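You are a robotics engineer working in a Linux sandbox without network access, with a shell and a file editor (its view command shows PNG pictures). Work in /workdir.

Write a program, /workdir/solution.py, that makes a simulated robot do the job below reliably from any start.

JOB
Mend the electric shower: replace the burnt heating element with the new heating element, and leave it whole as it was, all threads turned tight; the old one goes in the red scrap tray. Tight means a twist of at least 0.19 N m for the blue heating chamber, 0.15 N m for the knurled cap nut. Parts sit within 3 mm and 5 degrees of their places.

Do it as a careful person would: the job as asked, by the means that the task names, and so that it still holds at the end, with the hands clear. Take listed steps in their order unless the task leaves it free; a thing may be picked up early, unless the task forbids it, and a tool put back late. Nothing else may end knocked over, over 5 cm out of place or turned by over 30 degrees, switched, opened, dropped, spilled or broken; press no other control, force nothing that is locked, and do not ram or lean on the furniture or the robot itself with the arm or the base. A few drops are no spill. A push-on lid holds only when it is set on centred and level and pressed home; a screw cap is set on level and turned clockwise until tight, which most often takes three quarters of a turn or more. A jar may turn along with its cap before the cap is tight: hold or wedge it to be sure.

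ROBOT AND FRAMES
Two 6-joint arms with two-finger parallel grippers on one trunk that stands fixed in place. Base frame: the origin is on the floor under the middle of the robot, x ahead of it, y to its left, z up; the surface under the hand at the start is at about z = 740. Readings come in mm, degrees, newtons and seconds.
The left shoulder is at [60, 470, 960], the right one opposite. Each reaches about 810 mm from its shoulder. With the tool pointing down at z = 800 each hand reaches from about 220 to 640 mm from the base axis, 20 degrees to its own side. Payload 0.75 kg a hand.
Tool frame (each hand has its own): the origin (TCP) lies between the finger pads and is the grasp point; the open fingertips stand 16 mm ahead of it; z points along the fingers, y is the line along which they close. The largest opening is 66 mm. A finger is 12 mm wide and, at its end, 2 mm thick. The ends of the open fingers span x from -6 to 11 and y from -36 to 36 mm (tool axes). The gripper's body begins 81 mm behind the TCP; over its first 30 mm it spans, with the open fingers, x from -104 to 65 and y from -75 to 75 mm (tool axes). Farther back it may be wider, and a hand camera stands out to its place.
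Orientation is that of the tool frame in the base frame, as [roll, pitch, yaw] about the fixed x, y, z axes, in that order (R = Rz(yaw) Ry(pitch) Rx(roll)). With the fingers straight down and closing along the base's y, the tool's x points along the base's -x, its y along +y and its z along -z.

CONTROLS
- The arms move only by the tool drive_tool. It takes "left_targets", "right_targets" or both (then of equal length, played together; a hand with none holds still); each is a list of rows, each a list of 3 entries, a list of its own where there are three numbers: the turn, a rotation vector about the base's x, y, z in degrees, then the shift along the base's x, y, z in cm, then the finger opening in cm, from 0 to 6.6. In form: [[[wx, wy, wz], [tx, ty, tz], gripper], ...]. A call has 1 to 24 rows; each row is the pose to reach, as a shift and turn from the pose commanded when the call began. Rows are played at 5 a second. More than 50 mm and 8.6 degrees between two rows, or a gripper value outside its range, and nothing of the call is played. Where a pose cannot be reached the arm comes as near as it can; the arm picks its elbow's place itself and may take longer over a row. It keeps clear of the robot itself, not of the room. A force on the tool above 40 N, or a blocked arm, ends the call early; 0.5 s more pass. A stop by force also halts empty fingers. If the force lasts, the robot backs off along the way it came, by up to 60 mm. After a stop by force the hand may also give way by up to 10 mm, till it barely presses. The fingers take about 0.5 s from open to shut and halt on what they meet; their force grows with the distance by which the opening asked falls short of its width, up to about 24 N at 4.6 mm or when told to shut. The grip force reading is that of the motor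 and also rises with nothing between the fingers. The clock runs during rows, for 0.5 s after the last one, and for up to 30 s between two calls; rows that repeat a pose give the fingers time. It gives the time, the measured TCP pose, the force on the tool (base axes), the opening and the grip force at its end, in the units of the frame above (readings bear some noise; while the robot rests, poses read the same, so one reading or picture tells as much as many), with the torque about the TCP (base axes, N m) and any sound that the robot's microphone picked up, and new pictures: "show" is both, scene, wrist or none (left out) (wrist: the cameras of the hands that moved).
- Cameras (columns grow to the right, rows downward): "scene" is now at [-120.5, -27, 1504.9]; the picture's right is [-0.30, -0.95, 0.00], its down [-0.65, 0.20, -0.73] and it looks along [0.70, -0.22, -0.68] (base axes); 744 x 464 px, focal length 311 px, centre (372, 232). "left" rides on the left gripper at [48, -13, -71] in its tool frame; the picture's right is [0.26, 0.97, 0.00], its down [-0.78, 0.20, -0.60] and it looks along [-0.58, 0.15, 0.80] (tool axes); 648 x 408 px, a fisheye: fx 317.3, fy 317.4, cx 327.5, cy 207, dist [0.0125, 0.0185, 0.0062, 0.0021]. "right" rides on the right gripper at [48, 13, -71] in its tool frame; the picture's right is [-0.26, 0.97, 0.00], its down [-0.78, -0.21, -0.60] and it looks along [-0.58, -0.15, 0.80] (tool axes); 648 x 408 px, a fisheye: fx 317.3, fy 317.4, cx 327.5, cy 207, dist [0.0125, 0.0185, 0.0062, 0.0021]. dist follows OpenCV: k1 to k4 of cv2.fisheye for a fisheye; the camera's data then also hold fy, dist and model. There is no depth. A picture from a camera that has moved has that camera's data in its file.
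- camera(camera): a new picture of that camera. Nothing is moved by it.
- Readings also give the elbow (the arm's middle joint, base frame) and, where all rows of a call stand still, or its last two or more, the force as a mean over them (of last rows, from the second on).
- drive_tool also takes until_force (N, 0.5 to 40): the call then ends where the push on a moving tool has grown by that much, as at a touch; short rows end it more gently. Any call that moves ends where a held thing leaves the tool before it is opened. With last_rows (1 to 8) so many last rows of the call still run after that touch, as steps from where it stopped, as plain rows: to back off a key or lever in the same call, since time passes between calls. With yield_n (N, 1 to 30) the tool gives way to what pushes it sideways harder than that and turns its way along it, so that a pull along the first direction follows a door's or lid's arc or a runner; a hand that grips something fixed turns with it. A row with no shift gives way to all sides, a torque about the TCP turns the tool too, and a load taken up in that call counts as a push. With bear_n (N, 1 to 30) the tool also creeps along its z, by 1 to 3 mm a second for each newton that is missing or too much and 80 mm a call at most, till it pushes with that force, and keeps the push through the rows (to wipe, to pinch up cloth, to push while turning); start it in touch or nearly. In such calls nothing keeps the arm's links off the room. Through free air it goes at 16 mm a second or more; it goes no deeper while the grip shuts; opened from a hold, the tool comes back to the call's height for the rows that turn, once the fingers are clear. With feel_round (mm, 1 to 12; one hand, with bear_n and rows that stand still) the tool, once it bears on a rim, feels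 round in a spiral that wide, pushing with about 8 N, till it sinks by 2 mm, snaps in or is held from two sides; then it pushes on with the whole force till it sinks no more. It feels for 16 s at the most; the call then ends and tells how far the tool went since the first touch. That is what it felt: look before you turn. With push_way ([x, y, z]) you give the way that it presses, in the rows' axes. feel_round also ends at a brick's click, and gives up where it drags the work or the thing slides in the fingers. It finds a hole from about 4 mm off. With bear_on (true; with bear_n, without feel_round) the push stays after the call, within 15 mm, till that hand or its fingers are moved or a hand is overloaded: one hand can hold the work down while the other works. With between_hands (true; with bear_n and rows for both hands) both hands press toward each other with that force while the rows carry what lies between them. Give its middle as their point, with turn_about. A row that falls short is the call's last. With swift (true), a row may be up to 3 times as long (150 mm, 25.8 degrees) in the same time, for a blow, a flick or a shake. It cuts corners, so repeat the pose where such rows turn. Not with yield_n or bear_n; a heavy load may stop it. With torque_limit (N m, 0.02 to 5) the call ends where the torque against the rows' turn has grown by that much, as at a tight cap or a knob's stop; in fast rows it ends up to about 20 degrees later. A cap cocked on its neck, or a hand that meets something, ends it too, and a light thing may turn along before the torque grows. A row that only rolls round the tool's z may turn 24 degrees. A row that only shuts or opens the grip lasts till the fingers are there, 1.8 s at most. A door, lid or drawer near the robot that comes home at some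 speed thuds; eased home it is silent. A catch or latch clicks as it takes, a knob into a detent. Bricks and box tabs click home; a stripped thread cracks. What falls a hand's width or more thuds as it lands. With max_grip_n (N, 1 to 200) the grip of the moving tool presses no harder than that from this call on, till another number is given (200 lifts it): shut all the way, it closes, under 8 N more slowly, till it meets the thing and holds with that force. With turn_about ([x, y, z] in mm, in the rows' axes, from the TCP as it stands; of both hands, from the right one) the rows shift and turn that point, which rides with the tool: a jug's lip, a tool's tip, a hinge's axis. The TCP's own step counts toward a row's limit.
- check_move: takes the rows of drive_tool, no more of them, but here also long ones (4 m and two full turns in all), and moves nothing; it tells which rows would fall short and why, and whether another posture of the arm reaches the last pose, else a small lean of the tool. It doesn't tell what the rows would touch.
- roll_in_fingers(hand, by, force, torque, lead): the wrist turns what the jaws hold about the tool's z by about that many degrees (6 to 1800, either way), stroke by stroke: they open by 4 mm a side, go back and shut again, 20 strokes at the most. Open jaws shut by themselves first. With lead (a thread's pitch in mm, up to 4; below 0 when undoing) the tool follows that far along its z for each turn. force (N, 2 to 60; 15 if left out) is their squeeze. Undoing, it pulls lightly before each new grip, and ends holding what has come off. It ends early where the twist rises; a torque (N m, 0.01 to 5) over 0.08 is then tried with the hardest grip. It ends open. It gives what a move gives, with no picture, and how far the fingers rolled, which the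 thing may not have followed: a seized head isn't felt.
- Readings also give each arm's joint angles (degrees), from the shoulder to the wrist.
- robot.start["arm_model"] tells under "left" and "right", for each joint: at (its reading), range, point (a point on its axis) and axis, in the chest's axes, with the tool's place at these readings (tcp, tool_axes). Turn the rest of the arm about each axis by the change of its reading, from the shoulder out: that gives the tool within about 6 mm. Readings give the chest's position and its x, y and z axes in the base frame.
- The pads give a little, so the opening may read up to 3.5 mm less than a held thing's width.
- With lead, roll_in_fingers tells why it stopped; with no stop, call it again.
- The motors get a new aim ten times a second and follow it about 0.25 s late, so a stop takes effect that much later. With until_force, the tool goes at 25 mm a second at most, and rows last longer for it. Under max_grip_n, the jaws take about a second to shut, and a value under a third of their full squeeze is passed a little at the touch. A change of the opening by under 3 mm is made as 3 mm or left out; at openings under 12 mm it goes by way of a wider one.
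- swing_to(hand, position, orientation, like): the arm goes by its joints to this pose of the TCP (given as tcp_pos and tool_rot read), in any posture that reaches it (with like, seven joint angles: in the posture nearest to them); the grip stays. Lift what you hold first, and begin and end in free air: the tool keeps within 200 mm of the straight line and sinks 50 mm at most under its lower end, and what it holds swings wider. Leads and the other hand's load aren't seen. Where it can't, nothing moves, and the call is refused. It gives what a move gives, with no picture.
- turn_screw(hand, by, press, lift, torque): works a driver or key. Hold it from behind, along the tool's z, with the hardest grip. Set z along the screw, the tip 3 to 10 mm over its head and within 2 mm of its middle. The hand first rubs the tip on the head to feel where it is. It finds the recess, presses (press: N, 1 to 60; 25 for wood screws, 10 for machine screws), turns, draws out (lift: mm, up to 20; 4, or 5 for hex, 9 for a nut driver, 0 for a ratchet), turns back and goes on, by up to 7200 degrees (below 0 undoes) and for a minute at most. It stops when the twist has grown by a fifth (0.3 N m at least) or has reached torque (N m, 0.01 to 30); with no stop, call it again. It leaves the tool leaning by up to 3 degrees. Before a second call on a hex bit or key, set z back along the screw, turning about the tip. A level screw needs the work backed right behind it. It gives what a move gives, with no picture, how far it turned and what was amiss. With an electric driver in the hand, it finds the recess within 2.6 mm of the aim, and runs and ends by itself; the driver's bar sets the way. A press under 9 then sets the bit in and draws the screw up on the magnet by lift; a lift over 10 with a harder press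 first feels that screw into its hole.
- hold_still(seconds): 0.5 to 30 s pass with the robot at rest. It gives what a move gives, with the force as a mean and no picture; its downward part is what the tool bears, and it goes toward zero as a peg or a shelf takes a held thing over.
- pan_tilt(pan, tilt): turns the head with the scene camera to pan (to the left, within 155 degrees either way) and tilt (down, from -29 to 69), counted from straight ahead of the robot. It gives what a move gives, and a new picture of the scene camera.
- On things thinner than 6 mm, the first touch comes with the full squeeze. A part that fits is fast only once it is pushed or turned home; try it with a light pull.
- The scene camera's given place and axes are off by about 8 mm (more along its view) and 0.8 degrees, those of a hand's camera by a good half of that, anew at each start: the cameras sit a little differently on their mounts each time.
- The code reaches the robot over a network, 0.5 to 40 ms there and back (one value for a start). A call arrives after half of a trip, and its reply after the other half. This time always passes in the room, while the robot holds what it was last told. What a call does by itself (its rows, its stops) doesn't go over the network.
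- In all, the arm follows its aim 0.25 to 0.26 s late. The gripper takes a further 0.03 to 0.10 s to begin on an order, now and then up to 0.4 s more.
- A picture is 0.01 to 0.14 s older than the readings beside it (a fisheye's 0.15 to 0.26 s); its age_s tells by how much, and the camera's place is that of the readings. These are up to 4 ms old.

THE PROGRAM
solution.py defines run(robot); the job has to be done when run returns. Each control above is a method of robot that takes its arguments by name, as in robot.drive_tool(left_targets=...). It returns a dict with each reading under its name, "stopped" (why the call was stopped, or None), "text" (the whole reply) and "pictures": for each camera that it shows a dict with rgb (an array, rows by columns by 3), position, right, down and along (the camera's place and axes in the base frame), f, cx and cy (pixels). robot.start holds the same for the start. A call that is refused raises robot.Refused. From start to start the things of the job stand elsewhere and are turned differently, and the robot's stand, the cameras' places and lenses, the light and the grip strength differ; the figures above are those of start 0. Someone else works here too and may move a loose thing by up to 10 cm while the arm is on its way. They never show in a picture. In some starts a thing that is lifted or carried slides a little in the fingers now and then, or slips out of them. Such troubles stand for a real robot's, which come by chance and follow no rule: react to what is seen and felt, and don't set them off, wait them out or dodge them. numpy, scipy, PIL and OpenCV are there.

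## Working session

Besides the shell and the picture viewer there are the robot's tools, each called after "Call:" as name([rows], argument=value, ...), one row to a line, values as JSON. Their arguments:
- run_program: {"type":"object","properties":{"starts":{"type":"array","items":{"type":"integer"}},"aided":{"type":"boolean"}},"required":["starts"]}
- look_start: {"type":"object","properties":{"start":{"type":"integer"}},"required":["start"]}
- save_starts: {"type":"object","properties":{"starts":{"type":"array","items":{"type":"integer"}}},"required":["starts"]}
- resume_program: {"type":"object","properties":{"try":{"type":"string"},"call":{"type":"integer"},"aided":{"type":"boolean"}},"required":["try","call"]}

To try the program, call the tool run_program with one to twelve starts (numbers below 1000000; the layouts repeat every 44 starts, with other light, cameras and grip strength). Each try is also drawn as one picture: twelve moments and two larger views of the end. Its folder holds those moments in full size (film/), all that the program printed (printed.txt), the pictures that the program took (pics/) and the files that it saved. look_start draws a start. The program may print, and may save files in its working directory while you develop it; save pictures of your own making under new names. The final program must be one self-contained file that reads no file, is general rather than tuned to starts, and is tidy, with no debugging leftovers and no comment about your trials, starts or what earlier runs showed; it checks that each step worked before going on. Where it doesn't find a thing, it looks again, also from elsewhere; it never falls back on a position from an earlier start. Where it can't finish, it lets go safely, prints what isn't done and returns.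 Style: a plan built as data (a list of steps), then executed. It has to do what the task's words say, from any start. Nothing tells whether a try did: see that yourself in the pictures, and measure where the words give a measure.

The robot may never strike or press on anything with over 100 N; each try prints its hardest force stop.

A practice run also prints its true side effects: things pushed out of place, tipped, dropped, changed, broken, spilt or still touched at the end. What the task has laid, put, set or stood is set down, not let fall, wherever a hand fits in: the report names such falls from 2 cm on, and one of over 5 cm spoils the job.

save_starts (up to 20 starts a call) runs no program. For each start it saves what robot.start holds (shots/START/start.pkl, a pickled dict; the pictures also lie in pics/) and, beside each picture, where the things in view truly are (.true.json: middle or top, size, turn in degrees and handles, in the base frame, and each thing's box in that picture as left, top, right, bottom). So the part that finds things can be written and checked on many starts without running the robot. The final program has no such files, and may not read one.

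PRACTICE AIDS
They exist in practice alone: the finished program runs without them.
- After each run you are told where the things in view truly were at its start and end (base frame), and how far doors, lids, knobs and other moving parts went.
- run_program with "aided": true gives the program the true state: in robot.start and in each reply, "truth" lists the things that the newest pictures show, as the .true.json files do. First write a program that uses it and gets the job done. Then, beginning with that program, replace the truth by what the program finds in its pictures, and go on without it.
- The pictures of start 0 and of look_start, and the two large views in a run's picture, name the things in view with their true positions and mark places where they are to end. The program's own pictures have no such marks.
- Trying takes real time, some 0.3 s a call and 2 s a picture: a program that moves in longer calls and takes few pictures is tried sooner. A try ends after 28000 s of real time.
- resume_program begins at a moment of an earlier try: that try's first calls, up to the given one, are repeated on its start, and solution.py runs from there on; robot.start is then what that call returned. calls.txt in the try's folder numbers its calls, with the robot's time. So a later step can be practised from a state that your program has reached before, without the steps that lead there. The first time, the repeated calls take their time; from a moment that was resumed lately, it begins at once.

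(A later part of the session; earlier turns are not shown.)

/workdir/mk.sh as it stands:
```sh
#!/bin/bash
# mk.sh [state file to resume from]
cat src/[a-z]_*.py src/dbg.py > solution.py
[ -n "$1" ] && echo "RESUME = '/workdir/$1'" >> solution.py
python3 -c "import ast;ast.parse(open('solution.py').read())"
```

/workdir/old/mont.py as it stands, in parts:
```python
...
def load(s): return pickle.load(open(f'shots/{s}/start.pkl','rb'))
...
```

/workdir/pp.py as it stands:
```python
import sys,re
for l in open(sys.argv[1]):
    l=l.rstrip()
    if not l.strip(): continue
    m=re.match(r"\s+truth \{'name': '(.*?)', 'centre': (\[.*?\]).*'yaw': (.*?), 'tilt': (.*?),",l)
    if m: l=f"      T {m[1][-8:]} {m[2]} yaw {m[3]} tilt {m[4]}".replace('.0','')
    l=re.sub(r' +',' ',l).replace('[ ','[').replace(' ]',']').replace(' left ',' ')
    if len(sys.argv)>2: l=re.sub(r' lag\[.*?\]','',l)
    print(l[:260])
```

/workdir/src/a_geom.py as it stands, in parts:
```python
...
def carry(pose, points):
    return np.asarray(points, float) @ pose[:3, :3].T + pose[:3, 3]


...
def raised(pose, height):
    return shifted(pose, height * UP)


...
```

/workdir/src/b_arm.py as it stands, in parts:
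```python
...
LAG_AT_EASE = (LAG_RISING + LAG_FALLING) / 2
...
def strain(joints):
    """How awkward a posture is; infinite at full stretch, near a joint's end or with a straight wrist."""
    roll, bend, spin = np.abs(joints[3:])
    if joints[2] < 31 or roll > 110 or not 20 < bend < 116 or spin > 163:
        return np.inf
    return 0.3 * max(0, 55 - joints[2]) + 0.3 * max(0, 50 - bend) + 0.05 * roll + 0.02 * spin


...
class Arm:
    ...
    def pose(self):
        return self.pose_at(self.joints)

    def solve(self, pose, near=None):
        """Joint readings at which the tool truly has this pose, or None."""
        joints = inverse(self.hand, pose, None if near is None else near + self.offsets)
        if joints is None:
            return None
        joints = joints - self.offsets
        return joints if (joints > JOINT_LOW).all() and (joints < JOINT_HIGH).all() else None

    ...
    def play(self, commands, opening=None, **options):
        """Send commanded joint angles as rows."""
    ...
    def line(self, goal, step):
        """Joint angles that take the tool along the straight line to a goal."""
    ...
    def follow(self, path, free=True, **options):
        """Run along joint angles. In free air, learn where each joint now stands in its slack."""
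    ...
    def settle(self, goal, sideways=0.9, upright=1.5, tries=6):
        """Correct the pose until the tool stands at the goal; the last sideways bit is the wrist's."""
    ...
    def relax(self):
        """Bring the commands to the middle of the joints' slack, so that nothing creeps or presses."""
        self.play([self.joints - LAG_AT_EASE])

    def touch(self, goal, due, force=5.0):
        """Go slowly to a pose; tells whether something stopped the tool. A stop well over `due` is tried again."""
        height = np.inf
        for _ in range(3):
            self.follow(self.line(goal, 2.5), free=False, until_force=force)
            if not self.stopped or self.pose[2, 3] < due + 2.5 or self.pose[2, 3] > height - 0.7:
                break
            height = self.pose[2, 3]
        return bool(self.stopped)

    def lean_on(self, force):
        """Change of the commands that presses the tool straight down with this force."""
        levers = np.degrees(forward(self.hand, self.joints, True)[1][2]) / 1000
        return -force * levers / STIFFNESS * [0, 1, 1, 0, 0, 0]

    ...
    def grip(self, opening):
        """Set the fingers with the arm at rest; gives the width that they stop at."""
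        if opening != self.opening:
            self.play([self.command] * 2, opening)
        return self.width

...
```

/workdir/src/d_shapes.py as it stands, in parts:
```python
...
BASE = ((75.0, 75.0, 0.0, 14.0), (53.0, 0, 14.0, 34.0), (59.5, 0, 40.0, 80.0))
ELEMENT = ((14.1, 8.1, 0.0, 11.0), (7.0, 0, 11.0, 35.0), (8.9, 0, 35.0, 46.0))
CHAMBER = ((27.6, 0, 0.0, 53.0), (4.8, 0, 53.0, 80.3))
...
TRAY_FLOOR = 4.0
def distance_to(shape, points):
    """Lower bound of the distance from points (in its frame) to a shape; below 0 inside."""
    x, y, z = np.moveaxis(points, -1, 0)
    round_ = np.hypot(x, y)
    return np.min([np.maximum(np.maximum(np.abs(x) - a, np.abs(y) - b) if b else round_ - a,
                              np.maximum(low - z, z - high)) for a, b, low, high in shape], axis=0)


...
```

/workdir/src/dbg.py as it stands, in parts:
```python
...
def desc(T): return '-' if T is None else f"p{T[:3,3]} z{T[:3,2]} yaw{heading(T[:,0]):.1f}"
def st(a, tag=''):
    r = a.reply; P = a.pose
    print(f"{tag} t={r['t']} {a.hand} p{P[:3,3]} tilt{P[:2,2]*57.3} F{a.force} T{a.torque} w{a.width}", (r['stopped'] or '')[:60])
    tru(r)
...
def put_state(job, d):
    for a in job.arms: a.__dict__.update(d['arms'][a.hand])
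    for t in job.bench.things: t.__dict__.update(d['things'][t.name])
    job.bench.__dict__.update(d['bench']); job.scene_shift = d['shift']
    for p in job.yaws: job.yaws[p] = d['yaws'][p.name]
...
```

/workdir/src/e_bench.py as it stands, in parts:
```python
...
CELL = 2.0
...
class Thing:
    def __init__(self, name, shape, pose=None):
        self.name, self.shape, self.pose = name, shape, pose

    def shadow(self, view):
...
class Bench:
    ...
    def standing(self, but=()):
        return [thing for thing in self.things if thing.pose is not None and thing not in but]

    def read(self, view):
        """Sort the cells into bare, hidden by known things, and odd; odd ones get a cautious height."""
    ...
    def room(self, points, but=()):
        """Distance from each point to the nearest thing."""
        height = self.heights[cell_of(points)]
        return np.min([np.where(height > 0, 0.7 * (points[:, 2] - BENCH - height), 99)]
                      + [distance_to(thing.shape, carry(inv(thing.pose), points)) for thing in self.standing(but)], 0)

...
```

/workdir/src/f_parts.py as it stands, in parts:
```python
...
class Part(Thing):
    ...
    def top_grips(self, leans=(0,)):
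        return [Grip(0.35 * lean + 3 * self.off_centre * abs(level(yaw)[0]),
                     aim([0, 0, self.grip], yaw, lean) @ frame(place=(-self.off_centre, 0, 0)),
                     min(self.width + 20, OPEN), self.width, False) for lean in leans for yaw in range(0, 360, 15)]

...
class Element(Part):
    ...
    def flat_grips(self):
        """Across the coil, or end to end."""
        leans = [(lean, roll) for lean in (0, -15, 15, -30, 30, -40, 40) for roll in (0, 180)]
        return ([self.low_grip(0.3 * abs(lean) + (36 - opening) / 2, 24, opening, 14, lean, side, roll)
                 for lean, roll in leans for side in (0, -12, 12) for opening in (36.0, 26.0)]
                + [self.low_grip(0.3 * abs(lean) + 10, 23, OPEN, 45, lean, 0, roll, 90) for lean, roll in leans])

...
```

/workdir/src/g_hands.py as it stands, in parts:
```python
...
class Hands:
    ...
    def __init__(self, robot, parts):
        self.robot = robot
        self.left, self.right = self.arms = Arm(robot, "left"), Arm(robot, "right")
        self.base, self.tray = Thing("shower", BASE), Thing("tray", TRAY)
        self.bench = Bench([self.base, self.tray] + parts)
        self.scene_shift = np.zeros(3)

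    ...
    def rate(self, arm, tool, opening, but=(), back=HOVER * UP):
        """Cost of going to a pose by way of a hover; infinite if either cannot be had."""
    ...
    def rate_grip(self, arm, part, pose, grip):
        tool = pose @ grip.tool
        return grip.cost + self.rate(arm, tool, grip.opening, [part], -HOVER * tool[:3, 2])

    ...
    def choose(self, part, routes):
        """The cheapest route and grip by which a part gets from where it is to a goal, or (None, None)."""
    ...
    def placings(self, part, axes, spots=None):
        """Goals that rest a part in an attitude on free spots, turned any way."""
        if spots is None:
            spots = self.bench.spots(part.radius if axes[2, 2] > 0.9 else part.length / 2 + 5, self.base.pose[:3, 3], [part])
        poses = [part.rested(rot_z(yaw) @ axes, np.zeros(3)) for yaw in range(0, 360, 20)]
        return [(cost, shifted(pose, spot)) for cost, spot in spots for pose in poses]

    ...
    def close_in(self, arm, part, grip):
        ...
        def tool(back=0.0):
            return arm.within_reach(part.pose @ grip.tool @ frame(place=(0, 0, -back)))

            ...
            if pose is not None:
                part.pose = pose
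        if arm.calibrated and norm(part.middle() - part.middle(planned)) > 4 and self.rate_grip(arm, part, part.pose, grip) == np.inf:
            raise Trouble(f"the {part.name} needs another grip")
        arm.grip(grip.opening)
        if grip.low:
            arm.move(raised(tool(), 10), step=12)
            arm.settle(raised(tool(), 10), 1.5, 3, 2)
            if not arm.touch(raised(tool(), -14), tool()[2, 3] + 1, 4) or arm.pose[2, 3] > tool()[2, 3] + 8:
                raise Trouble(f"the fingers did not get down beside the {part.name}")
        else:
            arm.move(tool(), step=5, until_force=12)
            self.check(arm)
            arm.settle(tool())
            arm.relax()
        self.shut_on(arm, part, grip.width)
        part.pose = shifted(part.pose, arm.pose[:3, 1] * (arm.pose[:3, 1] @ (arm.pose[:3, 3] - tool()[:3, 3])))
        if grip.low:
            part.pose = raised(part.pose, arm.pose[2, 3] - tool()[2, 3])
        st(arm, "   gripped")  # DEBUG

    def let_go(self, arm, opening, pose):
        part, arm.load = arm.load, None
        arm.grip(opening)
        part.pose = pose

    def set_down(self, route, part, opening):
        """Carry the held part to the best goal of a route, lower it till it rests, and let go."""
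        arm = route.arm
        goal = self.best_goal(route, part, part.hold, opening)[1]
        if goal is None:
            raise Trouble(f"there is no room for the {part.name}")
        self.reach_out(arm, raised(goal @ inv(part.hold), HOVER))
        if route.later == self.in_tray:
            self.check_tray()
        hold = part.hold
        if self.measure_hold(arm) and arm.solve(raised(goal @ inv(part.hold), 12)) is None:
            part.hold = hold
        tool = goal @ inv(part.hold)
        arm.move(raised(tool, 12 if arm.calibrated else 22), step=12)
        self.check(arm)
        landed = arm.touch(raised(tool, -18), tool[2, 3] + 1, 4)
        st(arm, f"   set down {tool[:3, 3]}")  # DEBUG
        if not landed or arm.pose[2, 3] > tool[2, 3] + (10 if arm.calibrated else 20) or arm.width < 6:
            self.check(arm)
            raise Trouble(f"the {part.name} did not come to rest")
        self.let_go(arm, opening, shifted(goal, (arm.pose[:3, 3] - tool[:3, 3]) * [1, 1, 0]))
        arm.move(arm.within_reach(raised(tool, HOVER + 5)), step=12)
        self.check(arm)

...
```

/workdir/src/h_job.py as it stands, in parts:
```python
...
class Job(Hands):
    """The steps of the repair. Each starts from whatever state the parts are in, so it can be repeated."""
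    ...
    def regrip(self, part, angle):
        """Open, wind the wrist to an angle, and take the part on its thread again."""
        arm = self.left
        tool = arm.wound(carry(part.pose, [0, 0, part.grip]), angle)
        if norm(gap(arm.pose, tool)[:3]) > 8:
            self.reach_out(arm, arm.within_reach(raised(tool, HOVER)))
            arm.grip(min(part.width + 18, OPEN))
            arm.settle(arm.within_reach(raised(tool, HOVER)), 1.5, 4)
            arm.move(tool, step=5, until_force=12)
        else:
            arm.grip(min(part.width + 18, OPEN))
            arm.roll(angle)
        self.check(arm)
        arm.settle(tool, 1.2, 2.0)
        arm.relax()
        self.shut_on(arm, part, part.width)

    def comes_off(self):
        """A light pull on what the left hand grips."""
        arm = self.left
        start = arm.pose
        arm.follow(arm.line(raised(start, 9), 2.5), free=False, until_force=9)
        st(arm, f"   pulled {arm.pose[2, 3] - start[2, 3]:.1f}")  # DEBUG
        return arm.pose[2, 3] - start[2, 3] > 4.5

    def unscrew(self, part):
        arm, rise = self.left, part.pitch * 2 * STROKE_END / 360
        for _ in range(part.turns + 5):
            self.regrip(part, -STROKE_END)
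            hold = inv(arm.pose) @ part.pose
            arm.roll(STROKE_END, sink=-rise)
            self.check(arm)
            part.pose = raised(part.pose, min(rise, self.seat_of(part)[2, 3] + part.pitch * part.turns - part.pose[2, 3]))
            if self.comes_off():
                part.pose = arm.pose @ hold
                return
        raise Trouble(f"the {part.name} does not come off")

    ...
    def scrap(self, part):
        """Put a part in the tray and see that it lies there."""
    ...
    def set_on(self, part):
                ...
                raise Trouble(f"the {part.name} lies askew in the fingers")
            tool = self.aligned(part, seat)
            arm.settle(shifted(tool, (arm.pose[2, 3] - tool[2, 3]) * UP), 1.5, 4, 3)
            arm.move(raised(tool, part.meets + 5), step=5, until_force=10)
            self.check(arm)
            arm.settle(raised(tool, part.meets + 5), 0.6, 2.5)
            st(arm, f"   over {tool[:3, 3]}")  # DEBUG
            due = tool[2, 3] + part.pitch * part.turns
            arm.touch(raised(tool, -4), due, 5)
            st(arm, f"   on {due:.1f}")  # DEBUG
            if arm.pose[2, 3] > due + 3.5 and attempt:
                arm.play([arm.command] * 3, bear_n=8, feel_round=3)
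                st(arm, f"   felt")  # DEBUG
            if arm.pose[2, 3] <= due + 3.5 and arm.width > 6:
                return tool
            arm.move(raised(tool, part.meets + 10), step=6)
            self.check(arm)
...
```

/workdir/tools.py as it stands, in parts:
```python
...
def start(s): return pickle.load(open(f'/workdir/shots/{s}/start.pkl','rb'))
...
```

```bash
cd /workdir && python3 pp.py runs/017_start0/printed.txt | head -120; echo; tail -30 runs/017_start4/trace.txt | cut -c1-330 | sed 's/  */ /g' | head -14
```

```text
=== 0 find the shower: call 0 t=None cpu=1
 [v001]
solution.py:696: RuntimeWarning: overflow encountered in multiply
 return CELL * cv2.distanceTransform(mask.astype(np.uint8), cv2.DIST_L2, 5)
shower [(0.87, array([409.59, 43.37]), 0.84), (0.4, array([611.11, 383.27]), -0.02), (0.25, array([223.57, 392.45]), 0.21)]
tray 0.88 [406. -114.] 135.0
done: find the shower
=== 1 measure the shower: call 3 t=7.0 cpu=2
 [v002]
 [v003]
 [v004]
 [v005]
 [v006]
 [v007]
 [v008]
cal [0. 0.28 -0.24 -2.53 0.93 1.43 -7.72 -3.23 3.59 -0.11 -0.68 -0.08 10.6 3.27 1.64] 0.7891282807558042
shower at p[428.72 51.81 845.] z[0. 0. 1.] yaw0.6 shift [19.13 8.44 0.]
 [v009]
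tray 0.87 [426. -106.] 135.0
done: measure the shower
=== 2 stand the new element ready: call 32 t=None cpu=4
 [v010]
tray 0.87 [426. -106.] 135.0
patches [(array([308., -206.]), 0.81, array([0.2 , 0.3 , 0.35], dtype=float32)), (array([556., 246.]), 1.31, array([0.12, 0.21, 0.24], dtype=float32)), (array([548., 148.]), 1.33, array([0.19, 0.28, 0.31], dtype=float32))]
 [v011]
 sight new element [0.82, 0.51, 0.8, 0.49] p[275.88 -192.05 754.07] z[0.85 -0.52 0.01] yaw58.4
 choose new element 82.4 ('right', 45, 'p[296.15 -204.51 763.2] z[-0.22 0.14 -0.97] yaw-31.6', 36.0)
 [v012]
 sight new element [0.77, 0.85, 0.61] p[279.87 -200.02 753.05] z[0.84 -0.54 0.01] yaw57.4
 [v013]
 sight new element [0.74, 0.61, 0.36] p[278.57 -200.38 753.44] z[0.85 -0.53 0.02] yaw57.8
 gripped t=91.5 right p[299.78 -214.01 759.1] tilt[-12.8 7.91] F[0.1 -0.1 2.2] T[0.09 -0.05 -0.04] w16.6
 T grey spray plate [425.0, 45.0, 840.0] yaw -90.0 tilt 0
 T new heating element [296.0, -215.0, 750.0] yaw 52.0 tilt 89
 T blue heating chamber [425.0, 45.0, 828.0] yaw -90.0 tilt 0
 T knurled cap nut [425.0, 45.0, 868.0] yaw -90.0 tilt 0
 T red scrap tray [417.0, -110.0, 752.0] yaw 44.0 tilt 0
 [v014]
 sight new element [0.29] p[282.44 143.63 778.55] z[-0.04 -1. 0.02] yaw-2.0
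 sight new element [0.66, 0.46, 0.54, 0.53] p[282.04 144.9 781.43] z[-0.05 -1. 0.04] yaw-3.1
 hold changed by [-2.3 1.54 -2.73 -0.31 0.57 1.67]
 set down [283.47 116.3 754.29] t=107.1 right p[283.53 117.72 763.08] tilt[0.38 15.84] F[0.7 2.2 1.9] T[0.17 -0.05 0.01] w16.6 stopped in row 3 (right hand): the force on the tool changed
 T new heating element [287.0, 117.0, 749.0] yaw -6.0 tilt 89
 choose new element 14.2 ('left', 0, 'p[281.46 99.51 756.97] z[0.02 0.71 -0.71] yaw-91.6', 38.0)
 [v015]
 sight new element [0.77, 0.76, 0.45] p[290.67 144.12 748.74] z[-0.08 -1. 0.03] yaw-4.7
 gripped t=131.5 p[285.3 100.26 758.63] tilt[3.1 40.4] F[1.2 -3.5 -0.4] T[0.11 0.04 0.02] w16.6
 T new heating element [285.0, 118.0, 749.0] yaw -5.0 tilt 88
 [v016]
 sight new element [0.84] p[427.49 192.34 771.61] z[-0. 0.01 1.] yaw-0.1
 hold changed by [-0.21 -0.47 0.06 -0.27 0.35 0.04]
 set down [425.53 199.76 784.53] t=144.6 p[425.89 199.74 785.09] tilt[-0.01 -39.49] F[-1.7 0.2 4.3] T[0. -0.06 0.03] w16.6 stopped in row 7 (left hand): the force on the tool changed
 T new heating element [424.0, 185.0, 763.0] yaw -3.0 tilt 0
done: stand the new element ready
=== 3 take off the cap nut: call 81 t=147.2 cpu=35
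 pulled 0.5 t=176.4 p[428.99 52.03 878.49] tilt[-0.03 -0.46] F[2.4 -0.8 6.2] T[0.09 0.17 -0.01] w34.9 stopped in row 3 (left hand): the force on the tool changed
 T knurled cap nut [425.0, 45.0, 869.0] yaw -131.0 tilt 0
 pulled 0.1 t=187.7 p[428.63 52.46 877.49] tilt[0.08 -0.35] F[1.1 -0.3 2.] T[0.15 0.24 0.03] w33.8 stopped in row 3 (left hand): the force on the tool changed
 T knurled cap nut [425.0, 45.0, 870.0] yaw -172.0 tilt 0
 pulled 0.1 t=202.6 p[429.35 50.56 880.33] tilt[0.23 -0.47] F[0.3 0.9 6.7] T[0.11 0.1 -0.01] w34.2 stopped in row 2 (left hand): the force on the tool changed
 T knurled cap nut [425.0, 45.0, 872.0] yaw 151.0 tilt 0
 pulled 0.2 t=217.7 p[428.63 52.26 883.92] tilt[-0.51 0.19] F[1.7 -2.5 5.8] T[0.1 0.17 0.01] w35.1 stopped in row 2 (left hand): the force on the tool changed
 T knurled cap nut [425.0, 45.0, 873.0] yaw 110.0 tilt 0
 pulled 0.1 t=229.7 p[428.68 52.47 882.95] tilt[-0.26 0.07] F[-1.7 1.9 0.8] T[0.12 0.17 0.01] w34.0 stopped in row 4 (left hand): the force on the tool changed
 T knurled cap nut [425.0, 45.0, 874.0] yaw 68.0 tilt 0
 pulled 0.9 t=244.3 p[428.57 52.2 885.36] tilt[-0.09 0.13] F[0.8 -1.1 -3.3] T[-0.05 0.22 -0.04] w34.6 stopped in row 5 (left hand): the force on the tool changed
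 T knurled cap nut [425.0, 45.0, 876.0] yaw 30.0 tilt 0
 pulled 6.5 t=257.7 p[427.64 53.16 893.29] tilt[-0.32 0.4] F[1.1 -1.3 -1.6] T[-0.04 -0.03 -0.01] w34.9
 T knurled cap nut [424.0, 46.0, 884.0] yaw -11.0 tilt 0
 [v017]
 sight cap nut [0.74] p[353.35 193.84 769.57] z[-0.01 0.01 1.] yaw19.6
 hold changed by [-0. -0.34 -0.06 -0.17 0.55 -0.]
 set down [354.31 191.76 758.64] t=274.4 p[354.41 191.74 758.24] tilt[-0.73 0.18] F[-0.2 -0.1 1.2] T[-0.15 -0.08 0.04] w34.9 stopped in row 7 (left hand): the force on the tool changed
 T knurled cap nut [353.0, 186.0, 750.0] yaw 49.0 tilt 0
done: take off the cap nut
=== 4 take off the spray plate: call 151 t=276.8 cpu=36
 choose spray plate 18.5 ('left', 0, 'p[428.72 51.81 862.] z[0. 0. -1.] yaw135.6', 62)
 [v018]
 sight spray plate p[428.57 51.59 820.92] z[-0. 0. 1.] yaw0.7
 gripped t=291.8 p[427.94 51.93 861.37] tilt[-0.23 0.15] F[-0.2 -0.4 1.2] T[0.02 0.05 0.04] w41.8
 T knurled cap nut [352.0, 187.0, 750.0] yaw 49.0 tilt 0
 [v019]
 sight spray plate p[443.46 281.73 769.82] z[-0. 0.01 1.] yaw-0.2
 hold changed by [0.15 -0.28 -0.03 -0.07 -0.02 0.18]
 set down [443.82 282.58 780.42] t=303.5 p[442.39 283.99 779.53] tilt[-0.39 0.44] F[-1.1 0.9 2.8] T[-0.16 0.07 -0.04] w42.0 stopped in row 7 (left hand): the force on the tool changed
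 T grey spray plate [443.0, 277.0, 759.0] yaw -91.0 tilt 0
done: take off the spray plate
=== 5 take off the heating chamber: call 171 t=305.9 cpu=36
 pulled -0.0 t=332.4 p[429.4 50.86 839.73] tilt[0.15 -0.52] F[-0.3 1.3 5.7] T[0.16 0.08 -0.04] w54.6 stopped in row 2 (left hand): the force on the tool changed
 T grey spray plate [442.0, 277.0, 758.0] yaw -91.0 tilt 0
 pulled 0.1 t=345.7 p[428.79 51.47 843.14] tilt[0.05 -0.02] F[3.2 -2.6 -0.2] T[-0.03 0.34 0.01] w53.3 stopped in row 2 (left hand): the force on the tool changed
 pulled 4.5 t=361.3 p[427.92 52.14 847.65] tilt[0.12 0.21] F[1.3 -1.3 -2.3] T[-0.09 0. 0.02] w54.6
 [v020]
 sight heating chamber [0.72] p[315.95 282.74 769.05] z[0.01 -0. 1.] yaw20.1
 hold changed by [-0.45 -0.56 -0.36 0.14 0.04 0.01]
 set down [319.01 281.05 788.66] t=381.6 p[321.16 279.3 788.42] tilt[0.55 -0.37] F[-2.2 1.4 2.5] T[-0.12 -0.08 -0.01] w54.0 stopped in row 8 (left hand): the force on the tool changed
 T blue heating chamber [319.0, 275.0, 780.0] yaw -150.0 tilt 0
done: take off the heating chamber
=== 6 see how the burnt element sits: call 214 t=384.1 cpu=37
 [v021]
 sight burnt element [0.8, 0.82, 0.81, 0.8] p[428.73 51.54 787.49] z[-0. 0. 1.] yaw90.9
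 [v022]
 sight burnt element [0.73, 0.74, 0.73, 0.74] p[428.79 51.6 787.6] z[-0. -0. 1.] yaw90.5
done: see how the burnt element sits
=== 7 put the burnt element in the scrap tray: call 222 t=None cpu=37
 choose burnt element inf None
trouble (put the burnt element in the scrap tray): no hand reaches the tray
 choose burnt element inf None
trouble (put the burnt element in the scrap tray): no hand reaches the tray
 choose burnt element inf None
trouble (put the burnt element in the scrap tray): no hand reaches the tray
 choose burnt element inf None
trouble (put the burnt element in the scrap tray): no hand reaches the tray
 choose burnt element inf None
trouble (put the burnt element in the scrap tray): no hand reaches the tray
not done: put the burnt element in the scrap tray; plug in the new element; screw on the heating chamber; set on the spray plate; screw on the cap nut; take the hands clear

#69 t=89.5 l n11 {'until_force': 4} p[310.73 133.59 758.15] z[ 0.16 0.63 -0.76] j[ 64.5 52.4 75.7 -23.8 84.1 148.2] lag[ 0.03 1.15 0.33 0.04 0.08 -0.02] F[-0.8 -0.8 0.6] T[ 0.03 0.03 -0.04] w35.7 stopped in row 6 (left hand): the force on the tool changed by as much as was asked; the commanded pose now lies on the row'
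#70 t=90.6 l n2 p[311.19 134.29 758.43] z[ 0.15 0.63 -0.76] j[ 64.4 52.4 75.7 -23.8 84.2 148.3] lag[-0.09 1.15 0.3 0.08 0.21 0.09] F[-1.1 2.3 0.1] T[-0.05 -0.03 -0.08] w23.5 
#71 t=91.3 l n1 p[311.28 134.29 758.52] z[ 0.15 0.63 -0.76] j[ 64.4 52.4 75.6 -23.8 84.3 148.3] lag[ 0.02 1.14 0.32 0.03 0.08 -0.02] F[-0.8 1.2 0.5] T[-0.07 -0.02 -0.04] w23.5 
#72 t=92.4 l n2 p[311.44 134.81 759.02] z[ 0.15 0.63 -0.76] j[ 64.3 52.4 75.6 -23.7 84.5 148.3] lag[-0.06 1.14 0.25 0.09 0.3 -0. ] F[-1.1 1.2 0.1] T[ 0.01 -0.02 -0.01] w35.7 
#73 t=93.8 l n4 p[311.4 135.2 787.85] z[ 0.15 0.63 -0.76] j[ 64.3 48.8 76.3 -23.5 87.1 147.1] lag[-0.14 2.09 -0.01 -0.01 -0.28 0.2 ] F[ 1.6 -3.9 -1.2] T[-0.08 -0.02 -0.04] w35.7 
#74 t=95.5 l n4 p[306.24 113.78 778.98] z[ 0.15 0.62 -0.77] j[ 65.7 52.5 70.3 -22.6 89.2 147.1] lag[-0.19 0.68 0.14 0.02 0.41 -0.01] F[-1. 0.6 0.9] T[ 0.04 -0.04 -0.01] w35.7 
#75 t=96.2 l n1 p[306.23 113.7 778.89] z[ 0.15 0.62 -0.77] j[ 65.7 52.5 70.3 -22.6 89.1 147.1] lag[-0.12 0.31 0.69 -0.15 -0.16 -0.01] F[-1.1 -0.2 0.9] T[ 0.05 -0.02 -0.01] w35.7 
#77 t=97.3 l n2 p[306.26 113.64 778.8 ] z[ 0.15 0.62 -0.77] j[ 65.7 52.6 70.3 -22.6 89.2 147.1] lag[-0.12 0.35 0.64 -0.14 -0.14 -0.02] F[0.1 0.7 0.7] T[ 0.09 0. -0.04] w35.7 
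#78 t=98.4 l n3 p[313.03 135.14 767.46] z[ 0.14 0.62 -0.77] j[ 64. 51. 76.1 -23.4 84.7 148. ] lag[-0.07 1.75 0.33 0.02 -0.21 -0.11] F[ 1.7 -3.3 -1.6] T[ 0.05 0.02 -0.01] w35.7 
#79 t=99.3 l n2 p[310.32 134.56 766.38] z[ 0.13 0.62 -0.77] j[ 64. 51. 76.1 -22.5 84.6 147.3] lag[ 0.14 1.98 -0.01 0.04 0.44 -0. ] F[ 0.5 -2.5 -0.9] T[ 0.04 -0.05 0.03] w35.7 
#80 t=100.3 l n2 p[310.12 134.33 767.18] z[ 0.14 0.63 -0.76] j[ 64.3 51.4 75.6 -23.1 85.5 148. ] lag[-0.06 0.44 0.57 0.32 0.17 -0.11] F[-1.6 2.8 0.6] T[-0.04 0.01 0. ] w35.7 
#81 t=102.0 l n11 {'until_force': 4} p[311.76 132.47 758.33] z[ 0.15 0.62 -0.77] j[ 64.4 52.4 75.4 -23.6 84.1 148.4] lag[ 0.03 1.15 0.33 0.04 0.08 -0.02] F[-0.8 1. -0.4] T[-0.07 0.02 -0.03] w35.7 stopped in row 6 (left hand): the force on the tool changed by as much as was asked; the commanded pose now lies on the row
#82 t=103.2 l n2 p[311.76 132.47 758.33] z[ 0.15 0.62 -0.77] j[ 64.4 52.4 75.4 -23.6 84.1 148.4] lag[ 0.03 1.15 0.33 0.04 0.08 -0.02] F[ 0.4 0.4 -0.5] T[-0.05 0.01 -0.02] w24.1 
#83 t=103.9 l n1 p[311.67 132.38 758.34] z[ 0.15 0.62 -0.77] j[ 64.4 52.4 75.4 -23.6 84.1 148.4] lag[ 0.04 1.15 0.32 0.04 0.07 -0.02] F[ 0. 0.9 -0.3] T[-0.02 0.01 0.01] w24.1 
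```

View /workdir/runs/017_start0/film.png

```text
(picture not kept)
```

```bash
cd /workdir && cat >> tools.py <<'E'

class NoRobot:
    def __init__(s, st): s.start = st
def loadjob(f, s=0):
    job = Job(NoRobot(start(s))); put_state(job, pickle.load(open(f, 'rb'))); return job
E
cat > t1.py <<'E'
exec(open('tools.py').read())
job=loadjob('runs/017_start0/state_07.pkl')
part=job.burnt; arm=job.left
print(desc(job.tray.pose), desc(part.pose))
for lean in (0,15,30,45,55):
    gs=part.top_grips((lean,))
    rs=[job.rate_grip(arm,part,part.pose,g) for g in gs]
    print(lean,np.round(rs,0))
    spots = [(0.25 * abs(x) + 0.6 * abs(y), carry(job.tray.pose, [x, y, TRAY_FLOOR])) for x in (0, -15, 15, -30, 30) for y in (0, -13, 13)]
    goals=job.placings(part,part.pose[:3,:3],spots)
    g=gs[int(np.argmin(rs))]
    ok=[(job.rate(arm,p@g.tool,g.opening,[part,job.tray])) for c,p in goals]
    ik=[arm.solve(p@g.tool) for c,p in goals]
    print('   goals ok',np.isfinite(ok).sum(), min(ok), 'ik',sum(j is not None for j in ik),'strain',sum(j is not None and strain(j)<np.inf for j in ik))
    for (c,p),j in zip(goals,ik):
        if j is not None and strain(j)<np.inf: print('     ',c,p[:3,3],j,job.room(arm,j,g.opening,[part,job.tray]),arm.solve(raised(p@g.tool,30))); break
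E
python3 t1.py; grep -n "" runs/017_start0/trace.txt | sed -n '150,175p' | sed 's/  */ /g' | cut -c1-250
```

```text
150:#169 t=303.5 l n13 {'until_force': 4} p[442.39 283.99 779.53] z[-0.01 0.01 -1. ] j[ 26. 31.3 101.8 2.2 46.5 -20.1] lag[ 0.02 1.15 0.33 0.04 0.08 -0.02] F[-1.1 0.9 2.8] T[-0.16 0.07 -0.04] w42.0 stopped in row 7 (left hand): the force on the tool 
151:#170 t=304.6 l n2 p[442.49 284.18 779.54] z[-0.01 0.01 -1. ] j[ 26. 31.3 101.8 2.2 46.5 -20.1] lag[ 0.01 1.15 0.33 0. 0.07 -0.02] F[-0.8 -0.2 0. ] T[-0.01 0.03 -0.03] w61.9 
152:#171 t=305.9 l n4 p[442.01 283.94 814.92] z[-0.01 0. -1. ] j[ 26. 26.9 101. 2.5 51.6 -20.3] lag[-0.04 1.86 1.07 -0.22 -0.12 0.18] F[-0.5 0.3 -1.4] T[-0.01 -0.07 -0.02] w61.9 
153:#172 t=311.3 l n24 p[459.32 171.39 917.01] z[-0.01 0.01 -1. ] j[ 36.8 31.6 71.2 2.5 77.2 -86.5] lag[-0.05 0.94 0.33 -0.12 0.23 0.38] F[-2.3 2.4 -0.6] T[-0.02 -0.01 0.03] w61.9 
154:#173 t=316.6 l n24 p[428.41 49.79 861.01] z[ 0. -0. -1.] j[ 48.8 47.8 52.7 2.5 78.4 -160. ] lag[ 0.05 0.79 0. -0.16 -0.37 0.18] F[ 0.5 -0.8 1.2] T[0.04 0. 0.02] w61.9 
155:#174 t=317.5 l n2 p[428.57 52.07 865.5 ] z[-0. 0.01 -1. ] j[ 48.6 47.8 51.9 2.4 79.8 -159.9] lag[ 0.2 2.42 -0. -0.23 0.61 0.29] F[ 1.5 -1.4 -1.3] T[-0.04 0.01 -0.02] w61.9 
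156:#175 t=318.6 l n2 p[429.86 53.02 866.07] z[-0. 0.01 -1. ] j[ 48.5 47.7 51.9 2.4 79.8 -159.9] lag[ 0. 1.95 0.69 -0.14 -0.15 0.19] F[ 1.6 -2.7 -0.9] T[ 0.04 -0.03 -0.01] w65.9 
157:#176 t=319.6 l n2 p[429.68 51.39 866.54] z[-0. -0. -1.] j[ 48.5 47.7 51.9 2.7 79.6 -159.9] lag[ 0.03 1.92 0.65 -0.35 0.08 0.48] F[ 1.9 -1.8 -1.4] T[0.07 0.03 0.02] w65.9 
158:#177 t=322.5 l n8 {'until_force': 12} p[428.71 53.46 837.03] z[-0. 0. -1.] j[ 48.5 49. 55.1 2.5 75.2 -160.3] lag[-0.2 0.21 -0.08 0.16 0.75 -0.14] F[-0.4 0.5 0.3] T[0.06 0.09 0. ] w65.9 
159:#178 t=323.4 l n2 p[428.55 52.44 833.08] z[-0. -0. -1.] j[ 48.5 49.1 55.8 2.8 74. -160.1] lag[-0.14 0.33 0.67 -0.17 -0.54 -0.14] F[ 0.4 -1. 0.5] T[0.07 0.01 0. ] w65.9 
160:#179 t=324.3 l n2 p[426.81 55.19 834.07] z[-0.01 0.01 -1. ] j[ 48.5 49.1 55.6 2.6 75.2 -160.1] lag[-0.23 0.25 1.19 0.31 0.3 -0.28] F[-2.9 3.2 0.8] T[-0.04 -0.04 0.01] w65.9 
161:#180 t=325.2 l n2 p[429.6 51.21 837.09] z[ 0. -0. -1.] j[ 48.5 49. 55. 2.6 74.7 -160. ] lag[-0.17 0.24 0.6 0.29 0.17 -0.19] F[-1.9 2.2 -0.6] T[0.04 0.06 0. ] w65.9 
162:#181 t=326.0 l n1 p[429.65 51.27 837.21] z[ 0. -0. -1.] j[ 48.5 49.1 55. 2.6 74.7 -160. ] lag[ 0.02 1.16 0.28 0.03 0.13 -0.02] F[ 0.8 -0.3 -0.5] T[ 0. -0.02 -0.01] w65.9 
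163:#182 t=327.6 l n2 p[429.68 51.14 837.18] z[ 0. -0. -1.] j[ 48.5 49. 55. 2.6 74.7 -160. ] lag[ 0.02 1.15 0.31 0.03 0.07 -0.02] F[ 2.9 -2.7 -0.2] T[ 0.06 0.04 -0.02] w54.8 
164:#183 t=331.1 l n15 p[429.34 50.96 839.77] z[ 0. -0.01 -1. ] j[ 48.6 48.9 54.9 2.7 75. 159.3] lag[ 0.03 1.23 0.16 0.12 0.41 -0.71] F[0.1 1.2 0.6] T[ 0.16 -0.3 0.01] w54.8 
165:#184 t=332.4 l n5 {'until_force': 9} p[429.4 50.86 839.73] z[ 0. -0.01 -1. ] j[ 48.5 48.7 55.1 2.8 74.7 159.5] lag[ 0.02 1.15 0.33 0.04 0.08 -0.02] F[-0.3 1.3 5.7] T[ 0.16 0.08 -0.04] w54.6 stopped in row 2 (left hand): the force on the tool chan
166:#185 t=333.3 l n2 p[430.76 49.26 836.74] z[ 0.01 -0.02 -1. ] j[ 48.6 48.8 55.6 2.7 73.4 159.8] lag[ 0.06 1.2 0.83 -0.04 -1.25 0.28] F[ 1.5 -1.4 0.5] T[-0.01 0.03 0.02] w65.7 
167:#186 t=336.8 l n15 p[429.29 49.81 829.37] z[ 0.01 0. -1. ] j[ 48.9 49.8 55.2 2. 73.7 -159.1] lag[ 0.37 2.18 0.39 -0.73 -0.87 0.91] F[ 3.1 -3.2 -1.4] T[0.04 0.01 0. ] w65.7 
168:#187 t=337.7 l n2 p[429.45 50.57 834.55] z[ 0.01 0. -1. ] j[ 48.8 49.3 55.1 2.1 74.3 -159.3] lag[ 0.35 2.32 0.9 -0.58 -1.03 0.88] F[ 0.3 0. -1.6] T[-0.08 -0.08 -0.01] w65.7 
169:#188 t=338.7 l n2 p[428.65 51.36 840.56] z[ 0.01 -0. -1. ] j[ 48.7 48.7 55.1 2.3 75. -159.9] lag[ 0.29 1.72 0.86 -0.38 -0.28 0.29] F[ 0.4 -0.8 -1.8] T[-0.01 -0.07 0. ] w65.7 
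170:#189 t=339.4 l n1 p[428.39 51.33 840.76] z[ 0. -0. -1.] j[ 48.7 48.7 55. 2.3 75.1 -159.9] lag[ 0.03 1.16 0.26 0.08 0.2 -0.02] F[0.3 0.4 0.1] T[0.05 0.03 0. ] w65.7 
171:#190 t=341.0 l n2 p[428.76 51.71 840.76] z[ 0. 0. -1.] j[ 48.7 48.7 55. 2.3 75.1 -159.9] lag[-0.01 1.16 0.26 0.03 0.21 -0.03] F[-1. 0.7 0.2] T[ 0. 0.01 -0.03] w53.3 
172:#191 t=344.5 l n15 p[428.9 51.55 843.05] z[ 0. -0. -1.] j[ 48.6 48.7 54.6 2.5 75.7 159. ] lag[-0.08 1.44 -0.2 0.24 0.76 -0.97] F[-1.7 1.4 4.3] T[ 0.08 0.43 -0.06] w53.3 
173:#192 t=345.7 l n5 {'until_force': 9} p[428.79 51.47 843.14] z[ 0. -0. -1.] j[ 48.6 48.7 54.5 2.5 75.8 159.2] lag[ 0.02 1.15 0.33 0.04 0.08 -0.02] F[ 3.2 -2.6 -0.2] T[-0.03 0.34 0.01] w53.3 stopped in row 2 (left hand): the force on the tool chang
174:#193 t=346.8 l n2 p[429.26 51.08 843.11] z[ 0. -0. -1.] j[ 48.6 48.7 54.5 2.5 75.6 159.2] lag[ 0.01 1.15 0.33 0.04 -0.1 -0.03] F[ 2.2 -2. 0.1] T[0.03 0.06 0.02] w65.9 
175:#194 t=350.5 l n15 p[427.46 52.47 840.43] z[-0. 0. -1.] j[ 48.6 48.7 55.1 2.6 75.4 -159.7] lag[ 0.02 1.13 0.91 0.16 -0.23 0.32] F[ 0. 0.2 -0.1] T[-0.01 0.02 0.02] w65.9 Traceback (most recent call last):
  File "/workdir/t1.py", line 1, in <module>
    exec(open('tools.py').read())
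    ~~~~^^^^^^^^^^^^^^^^^^^^^^^^^
  File "<string>", line 47, in <module>
IndexError: list index out of range
```

```bash
cd /workdir && sed -i "s/^exec(open('tools.py').read())/from tools import */" t1.py && python3 t1.py; sed -n '165p;173p' runs/017_start0/trace.txt | sed 's/  */ /g' | cut -c180-; sed -n '176,200p' runs/017_start0/trace.txt | sed 's/  */ /g' | cut -c1-230
```

```text
p[ 416. -102.  740.] z[0. 0. 1.] yaw135.0 p[428.72  51.81 788.  ] z[0. 0. 1.] yaw90.7
0 [inf inf inf inf inf inf inf inf inf inf inf inf inf inf inf inf inf inf inf inf inf inf inf inf]
   goals ok 0 inf ik 0 strain 0
15 [inf inf inf inf inf inf inf inf inf inf inf inf inf inf inf inf inf inf inf inf inf inf inf inf]
   goals ok 2 6.018929362037007 ik 4 strain 4
      7.5 [394.79 -80.79 744.  ] [ 57.83  66.19  32.27   5.74  65.89 -13.77] (np.float64(4.9087683927074295), np.float64(53.17140099439348)) [ 57.83  64.29  30.3    5.66  69.75 -13.54]
30 [inf inf inf inf inf inf inf inf inf inf inf inf inf inf inf inf inf inf inf inf inf inf inf inf]
   goals ok 33 3.8232630142304025 ik 45 strain 45
      0.0 [ 416. -102.  744.] [ 53.18  66.12  36.19  23.74  53.63 -46.39] (np.float64(7.071806110408687), np.float64(48.97230484541319)) [ 53.18  63.58  35.47  22.96  56.68 -44.99]
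45 [inf inf inf inf inf inf inf inf inf inf inf inf inf inf inf inf inf inf inf inf inf inf inf inf]
   goals ok 24 4.35426362851188 ik 68 strain 45
      0.0 [ 416. -102.  744.] [ 50.66  59.22  56.62  50.7   35.4  -72.89] (np.float64(-10.837049235786253), np.float64(41.585786437626666)) [ 50.66  55.95  57.02  47.96  37.36 -69.44]
55 [inf inf inf inf inf inf inf inf inf inf inf inf inf inf inf inf inf inf inf inf inf inf inf inf]
   goals ok 15 5.224679673442224 ik 73 strain 43
      0.0 [ 416. -102.  744.] [ 49.16  58.61  63.68  76.7   32.35 -98.5 ] (np.float64(-16.751064861072678), np.float64(26.627159435145245)) [ 49.16  54.97  64.66  72.91  33.16 -93.93]
.04] w54.6 stopped in row 2 (left hand): the force on the tool changed by as much as was asked; the commanded pose now lies on the row's line, as far along as the tool got
01] w53.3 stopped in row 2 (left hand): the force on the tool changed by as much as was asked; the commanded pose now lies on the row's line, as far along as the tool got
#195 t=351.4 l n2 p[429.19 50.63 842.85] z[ 0. -0.01 -1. ] j[ 48.6 48.6 54.7 2.6 75.3 -160.1] lag[0.02 1.08 0.51 0.34 0.51 0.08] F[-1.9 2.1 -0.9] T[-0.02 0.03 0. ] w65.9 
#196 t=352.4 l n2 p[429.85 50.95 842.62] z[ 0.01 -0. -1. ] j[ 48.6 48.6 54.7 2.4 75.2 -159.6] lag[ 0.01 1.12 0.49 0.16 -0.54 0.15] F[ 2.2 -2.7 -0.3] T[-0.01 0.04 -0.01] w65.9 
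#197 t=353.3 l n2 p[427.13 51.82 842.56] z[-0.01 -0. -1. ] j[ 48.6 48.6 54.8 2.8 75.9 -160.7] lag[ 0.02 1.08 0.57 0.18 0.07 -0.52] F[-1.9 1.7 -0.7] T[-0.03 -0.06 0.01] w65.9 
#198 t=354.2 l n2 p[429.39 51.51 842.41] z[ 0. -0. -1.] j[ 48.6 48.6 54.8 2.4 75.4 -159.6] lag[0.01 1.12 0.54 0.16 0.13 0.15] F[-0.1 -0.3 0.4] T[0.05 0.01 0. ] w65.9 
#199 t=354.9 l n1 p[429.82 51.91 842.35] z[ 0.01 0. -1. ] j[ 48.6 48.7 54.8 2.2 75.4 -159.6] lag[ 0.03 1.15 0.33 -0.16 0.07 -0. ] F[ 1.5 -1.9 0. ] T[-0.01 0.04 -0.02] w65.9 
#200 t=356.1 l n2 p[429.2 51.28 842.34] z[ 0.01 -0. -1. ] j[ 48.7 48.7 54.8 2.3 75.4 -159.6] lag[ 0.1 1.16 0.32 -0.08 0.06 -0.02] F[ 0.3 -0.2 0.2] T[-0.02 -0.1 0.04] w54.6 
#201 t=359.6 l n15 p[428.89 51.19 843.14] z[ 0.01 -0. -1. ] j[ 48.7 48.5 55. 2.4 75.2 159.6] lag[ 0.09 1.24 0.52 0.03 -0.06 -0.38] F[-0.4 -1.2 -0.1] T[-0.02 0.04 -0.01] w54.6 
#202 t=361.3 l n5 {'until_force': 9} p[427.92 52.14 847.65] z[ 0. 0. -1.] j[ 48.7 48.2 54.5 2.3 76.4 160. ] lag[ 0.13 2.31 0.99 -0.07 -0.31 -0.01] F[ 1.3 -1.3 -2.3] T[-0.09 0. 0.02] w54.6 
#203 t=363.0 l n6 p[426.57 53.89 858.3 ] z[-0. 0.01 -1. ] j[ 48.7 47.5 53.8 2.3 78.3 160. ] lag[ 0.13 2.19 1.39 -0.09 -0.49 0.01] F[ 1.4 -1.4 -0.9] T[-0.09 -0.06 0.01] w54.6 
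#204 t=364.5 l n5 p[427.79 52.73 893.12] z[ 0. 0. -1.] j[ 48.7 45.9 50.2 2.2 83. 160. ] lag[ 0.14 1.75 1.14 -0.16 -0.43 0.23] F[ 0.4 -0.6 -2.2] T[-0.04 -0.05 -0.01] w54.6 
#205 t=369.9 l n24 p[401.41 156.25 943.02] z[-0. -0. -1.] j[42.5 22.6 81. 2.7 75.4 7.3] lag[ 0.07 2.01 -1.13 0.34 1.41 0.01] F[ 3. -2.9 -0.2] T[ 0.05 -0.01 0.01] w54.0 
#206 t=375.3 l n24 p[320.09 280.88 905.26] z[ 0.01 0.01 -1. ] j[ 36.5 0.2 120.7 1.7 57.6 -151.5] lag[ 0.41 -0.22 -0.79 -0.67 1.32 0.63] F[-0.4 -0.7 0. ] T[0.04 0.04 0.01] w54.0 
#207 t=376.8 l n5 p[320.23 283. 824.99] z[ 0.02 0. -1. ] j[ 36.2 10.2 126.7 1.4 41.4 -151.5] lag[ 0.11 -0.74 -0.09 -0.53 0.97 0.13] F[ 1.2 -0.1 1. ] T[0.06 0.07 0.02] w54.0 
#208 t=377.7 l n2 p[317.24 281.64 817.85] z[-0. 0. -1.] j[ 36.3 11.4 126.8 2.4 40.9 -151.9] lag[-0.08 0.48 0. 0.13 0.38 0.1 ] F[1. 0.6 0.3] T[0.05 0.02 0.03] w54.0 
#209 t=378.4 l n1 p[317.23 281.65 817.69] z[-0. 0. -1.] j[ 36.3 11.5 126.8 2.4 40.8 -151.9] lag[-0.12 0.33 -0.05 -0.15 0.29 0.18] F[ 0. -0.3 0.7] T[ 0.05 0.05 -0.02] w54.0 
#211 t=379.6 l n3 p[321.28 280.33 800.28] z[ 0.01 -0. -1. ] j[ 36.2 14.5 127. 1.9 37. -151.8] lag[ 0.2 0.53 -0.32 -0.2 0.06 0.35] F[ 0.8 -0.3 0.6] T[0. 0.02 0. ] w54.0 
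#212 t=381.6 l n13 {'until_force': 4} p[321.16 279.3 788.42] z[ 0.01 -0.01 -1. ] j[ 36.2 16.4 127.3 2.5 34.6 -152.1] lag[ 0.02 1.15 0.33 0.04 0.08 -0.02] F[-2.2 1.4 2.5] T[-0.12 -0.08 -0.01] w54.0 stopped in row 8 (left hand): the
#213 t=382.8 l n2 p[321.25 279.22 788.51] z[ 0.01 -0.01 -1. ] j[ 36.2 16.4 127.3 2.5 34.6 -152.1] lag[ 0.03 1.14 0.31 0.04 0.08 -0.02] F[-0.4 0.5 0.1] T[-0.03 -0.01 0.02] w65.9 
#214 t=384.1 l n4 p[317.94 282.62 823.96] z[ 0.01 -0. -1. ] j[ 36.1 10.3 126.9 2.2 41.5 -151.8] lag[ 0. 1.68 1.12 0.09 -0.3 0.01] F[-0.3 0.6 -1.8] T[-0.06 -0.04 -0.01] w65.9 
#215 t=389.6 l n24 p[425.99 52.98 866.46] z[-0. -0.01 -1. ] j[48.6 46.3 54.5 3. 78. -2.1] lag[-0.15 -0.39 3.28 0.33 -2.31 -0.88] F[-3. 2.5 0.3] T[ 0.03 -0.03 -0.05] w65.9 
#216 t=390.3 l n1 p[426.27 52.6 866.68] z[-0. -0.01 -1. ] j[48.6 46.4 54.4 3. 77.9 -2.1] lag[-0.15 -0.36 3.17 0.33 -2.33 -0.88] F[-2.8 3.4 -0.7] T[-0.03 -0.02 0. ] w65.9 
#217 t=391.2 l n2 p[429.49 51.75 873.13] z[ 0. -0. -1.] j[48.6 46.8 52.2 2.5 79.6 -0.8] lag[-0.13 0.11 1.04 0.16 -0.64 0.41] F[-3.3 4.1 -0.2] T[-0.1 -0.02 0. ] w65.9 
#218 t=392.0 l n1 p[429.48 51.67 873.23] z[ 0. -0. -1.] j[48.6 46.8 52.2 2.5 79.6 -0.8] lag[-0.11 0.3 0.69 0.22 -0.15 -0.22] F[-3.4 3.8 0.2] T[-0.03 -0.02 0.02] w65.9 
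#220 t=395.4 l n13 p[428.14 50.57 872.74] z[-0. 0. -1.] j[48.7 47.4 51.3 2.7 80.6 78.3] lag[-0.01 0.65 0.08 0.01 0.29 -0.47] F[-0.7 1.7 1. ] T[ 0.01 0.04 -0.05] w65.9 
#221 t=396.1 l n1 p[428.14 50.57 872.64] z[-0. 0. -1.] j[48.7 47.4 51.3 2.7 80.6 78.3] lag[-0.01 0.31 0.7 0.01 -0.15 -0.22] F[-0.6 0.9 0.9] T[0.04 0.05 0. ] w65.9 
```

```bash
cd /workdir && python3 - <<'E'
import re
def sub(f,a,b,n=1):
    s=open(f).read(); assert s.count(a)>=1,(f,a); 
    if n==1: assert s.count(a)==1,(f,a,s.count(a))
    open(f,'w').write(s.replace(a,b))
open('ed.py','w').write('''def sub(f,a,b,n=1):
    f='/workdir/src/'+f
    s=open(f).read(); assert s.count(a)>=1,(f,a)
    if n==1: assert s.count(a)==1,(f,a,s.count(a))
    open(f,'w').write(s.replace(a,b))
def between(f,a,b,new):
    f='/workdir/src/'+f
    s=open(f).read(); assert s.count(a)==1,(f,a,s.count(a)); i=s.index(a); j=s.index(b,i+len(a)) if b else len(s)
    open(f,'w').write(s[:i]+new+s[j:])
''')
from ed import *
between('b_arm.py','    def touch(self','    def lean_on','''    def lower(self, goal, over, under):
        """Go down in short stages, from `over` a pose to `under` it; tells whether something stopped the tool."""
        for height in np.linspace(over - 5, -under, int((over + under - 5.5) // 7) + 2):
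            before = self.pose[2, 3]
            self.follow(self.line(raised(goal, height), 3), free=False)
            if self.stopped or self.pose[2, 3] > goal[2, 3] + height + 2.8 and (self.force[2] > 3 or self.pose[2, 3] > before - 1):
                return True
        return False

''')
sub('b_arm.py','''        """Set the fingers with the arm at rest; gives the width that they stop at."""
        if opening != self.opening:
            self.play([self.command] * 2, opening)''','''        """Set the fingers with the arm at ease; gives the width that they stop at."""
        if opening != self.opening:
            self.play([self.joints - LAG_AT_EASE] * 2, opening)''')
sub('d_shapes.py','ELEMENT = (','HOLLOW = ((51.0, 0, 60.0, 200.0),)\nELEMENT = (')
sub('e_bench.py','''    def __init__(self, name, shape, pose=None):
        self.name, self.shape, self.pose = name, shape, pose
''','''    def __init__(self, name, shape, pose=None, hollow=None):
        self.name, self.shape, self.pose, self.hollow = name, shape, pose, hollow

    def distance(self, points):
        local = (points - self.pose[:3, 3]) @ self.pose[:3, :3]
        outside = distance_to(self.shape, local)
        return np.maximum(outside, -distance_to(self.hollow, local)) if self.hollow else outside
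''')
sub('e_bench.py','[distance_to(thing.shape, carry(inv(thing.pose), points)) for thing in self.standing(but)]','[thing.distance(points) for thing in self.standing(but)]')
sub('e_bench.py','return CELL * cv2.distanceTransform(mask.astype(np.uint8), cv2.DIST_L2, 5)','return CELL * np.minimum(cv2.distanceTransform(mask.astype(np.uint8), cv2.DIST_L2, 5), 999)')
sub('g_hands.py','Thing("shower", BASE)','Thing("shower", BASE, hollow=HOLLOW)')
sub('f_parts.py','(36 - opening) / 2, 24, opening, 14, lean','(36 - opening) / 2, 27 + 0.14 * lean, opening, 16, lean')
sub('g_hands.py','''            if not arm.touch(raised(tool(), -14), tool()[2, 3] + 1, 4) or''','''            if not arm.lower(tool(), 0 if arm.calibrated else 5, 16) or''')
sub('g_hands.py','''            arm.settle(tool())
            arm.relax()
''','''            arm.settle(tool())
''')
sub('g_hands.py','landed = arm.touch(raised(tool, -18), tool[2, 3] + 1, 4)','landed = arm.lower(tool, 0 if arm.calibrated else 7, 18)')
sub('g_hands.py','''        part, arm.load = arm.load, None
        arm.grip(opening)''','''        part, arm.load = arm.load, None
        arm.relax()
        arm.grip(opening)''')
sub('h_job.py','''        arm.settle(tool, 1.2, 2.0)
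        arm.relax()
''','''        arm.settle(tool, 1.8, 2.2)
''')
between('h_job.py','        arm.follow(arm.line(raised(start, 9)','    def unscrew','''        arm.follow(arm.line(raised(start, 11), 4), free=False)
        st(arm, f"   pulled {arm.pose[2, 3] - start[2, 3]:.1f}")  # DEBUG
        if arm.pose[2, 3] - start[2, 3] > 3.8:
            return True
        arm.relax()
        return False

''')
sub('h_job.py','arm.touch(raised(tool, -4), due, 5)','arm.lower(raised(tool, part.pitch * part.turns), part.meets - part.pitch * part.turns, 6)')
E
./mk.sh; python3 - <<'E'
from tools import *
import time
job=loadjob('runs/017_start0/state_07.pkl')
part=job.burnt
def tr(part,routes):
    t=time.time(); r,g=job.choose(part,routes); print(time.time()-t); raise SystemExit
job.transfer=tr
job.scrap(part)
E
```

```text
   choose burnt element 21.2 ('left', 0, 'p[430.65  51.83 831.52] z[ 0.26  0.   -0.97] yaw-179.3', 37)
0.1229708194732666
```

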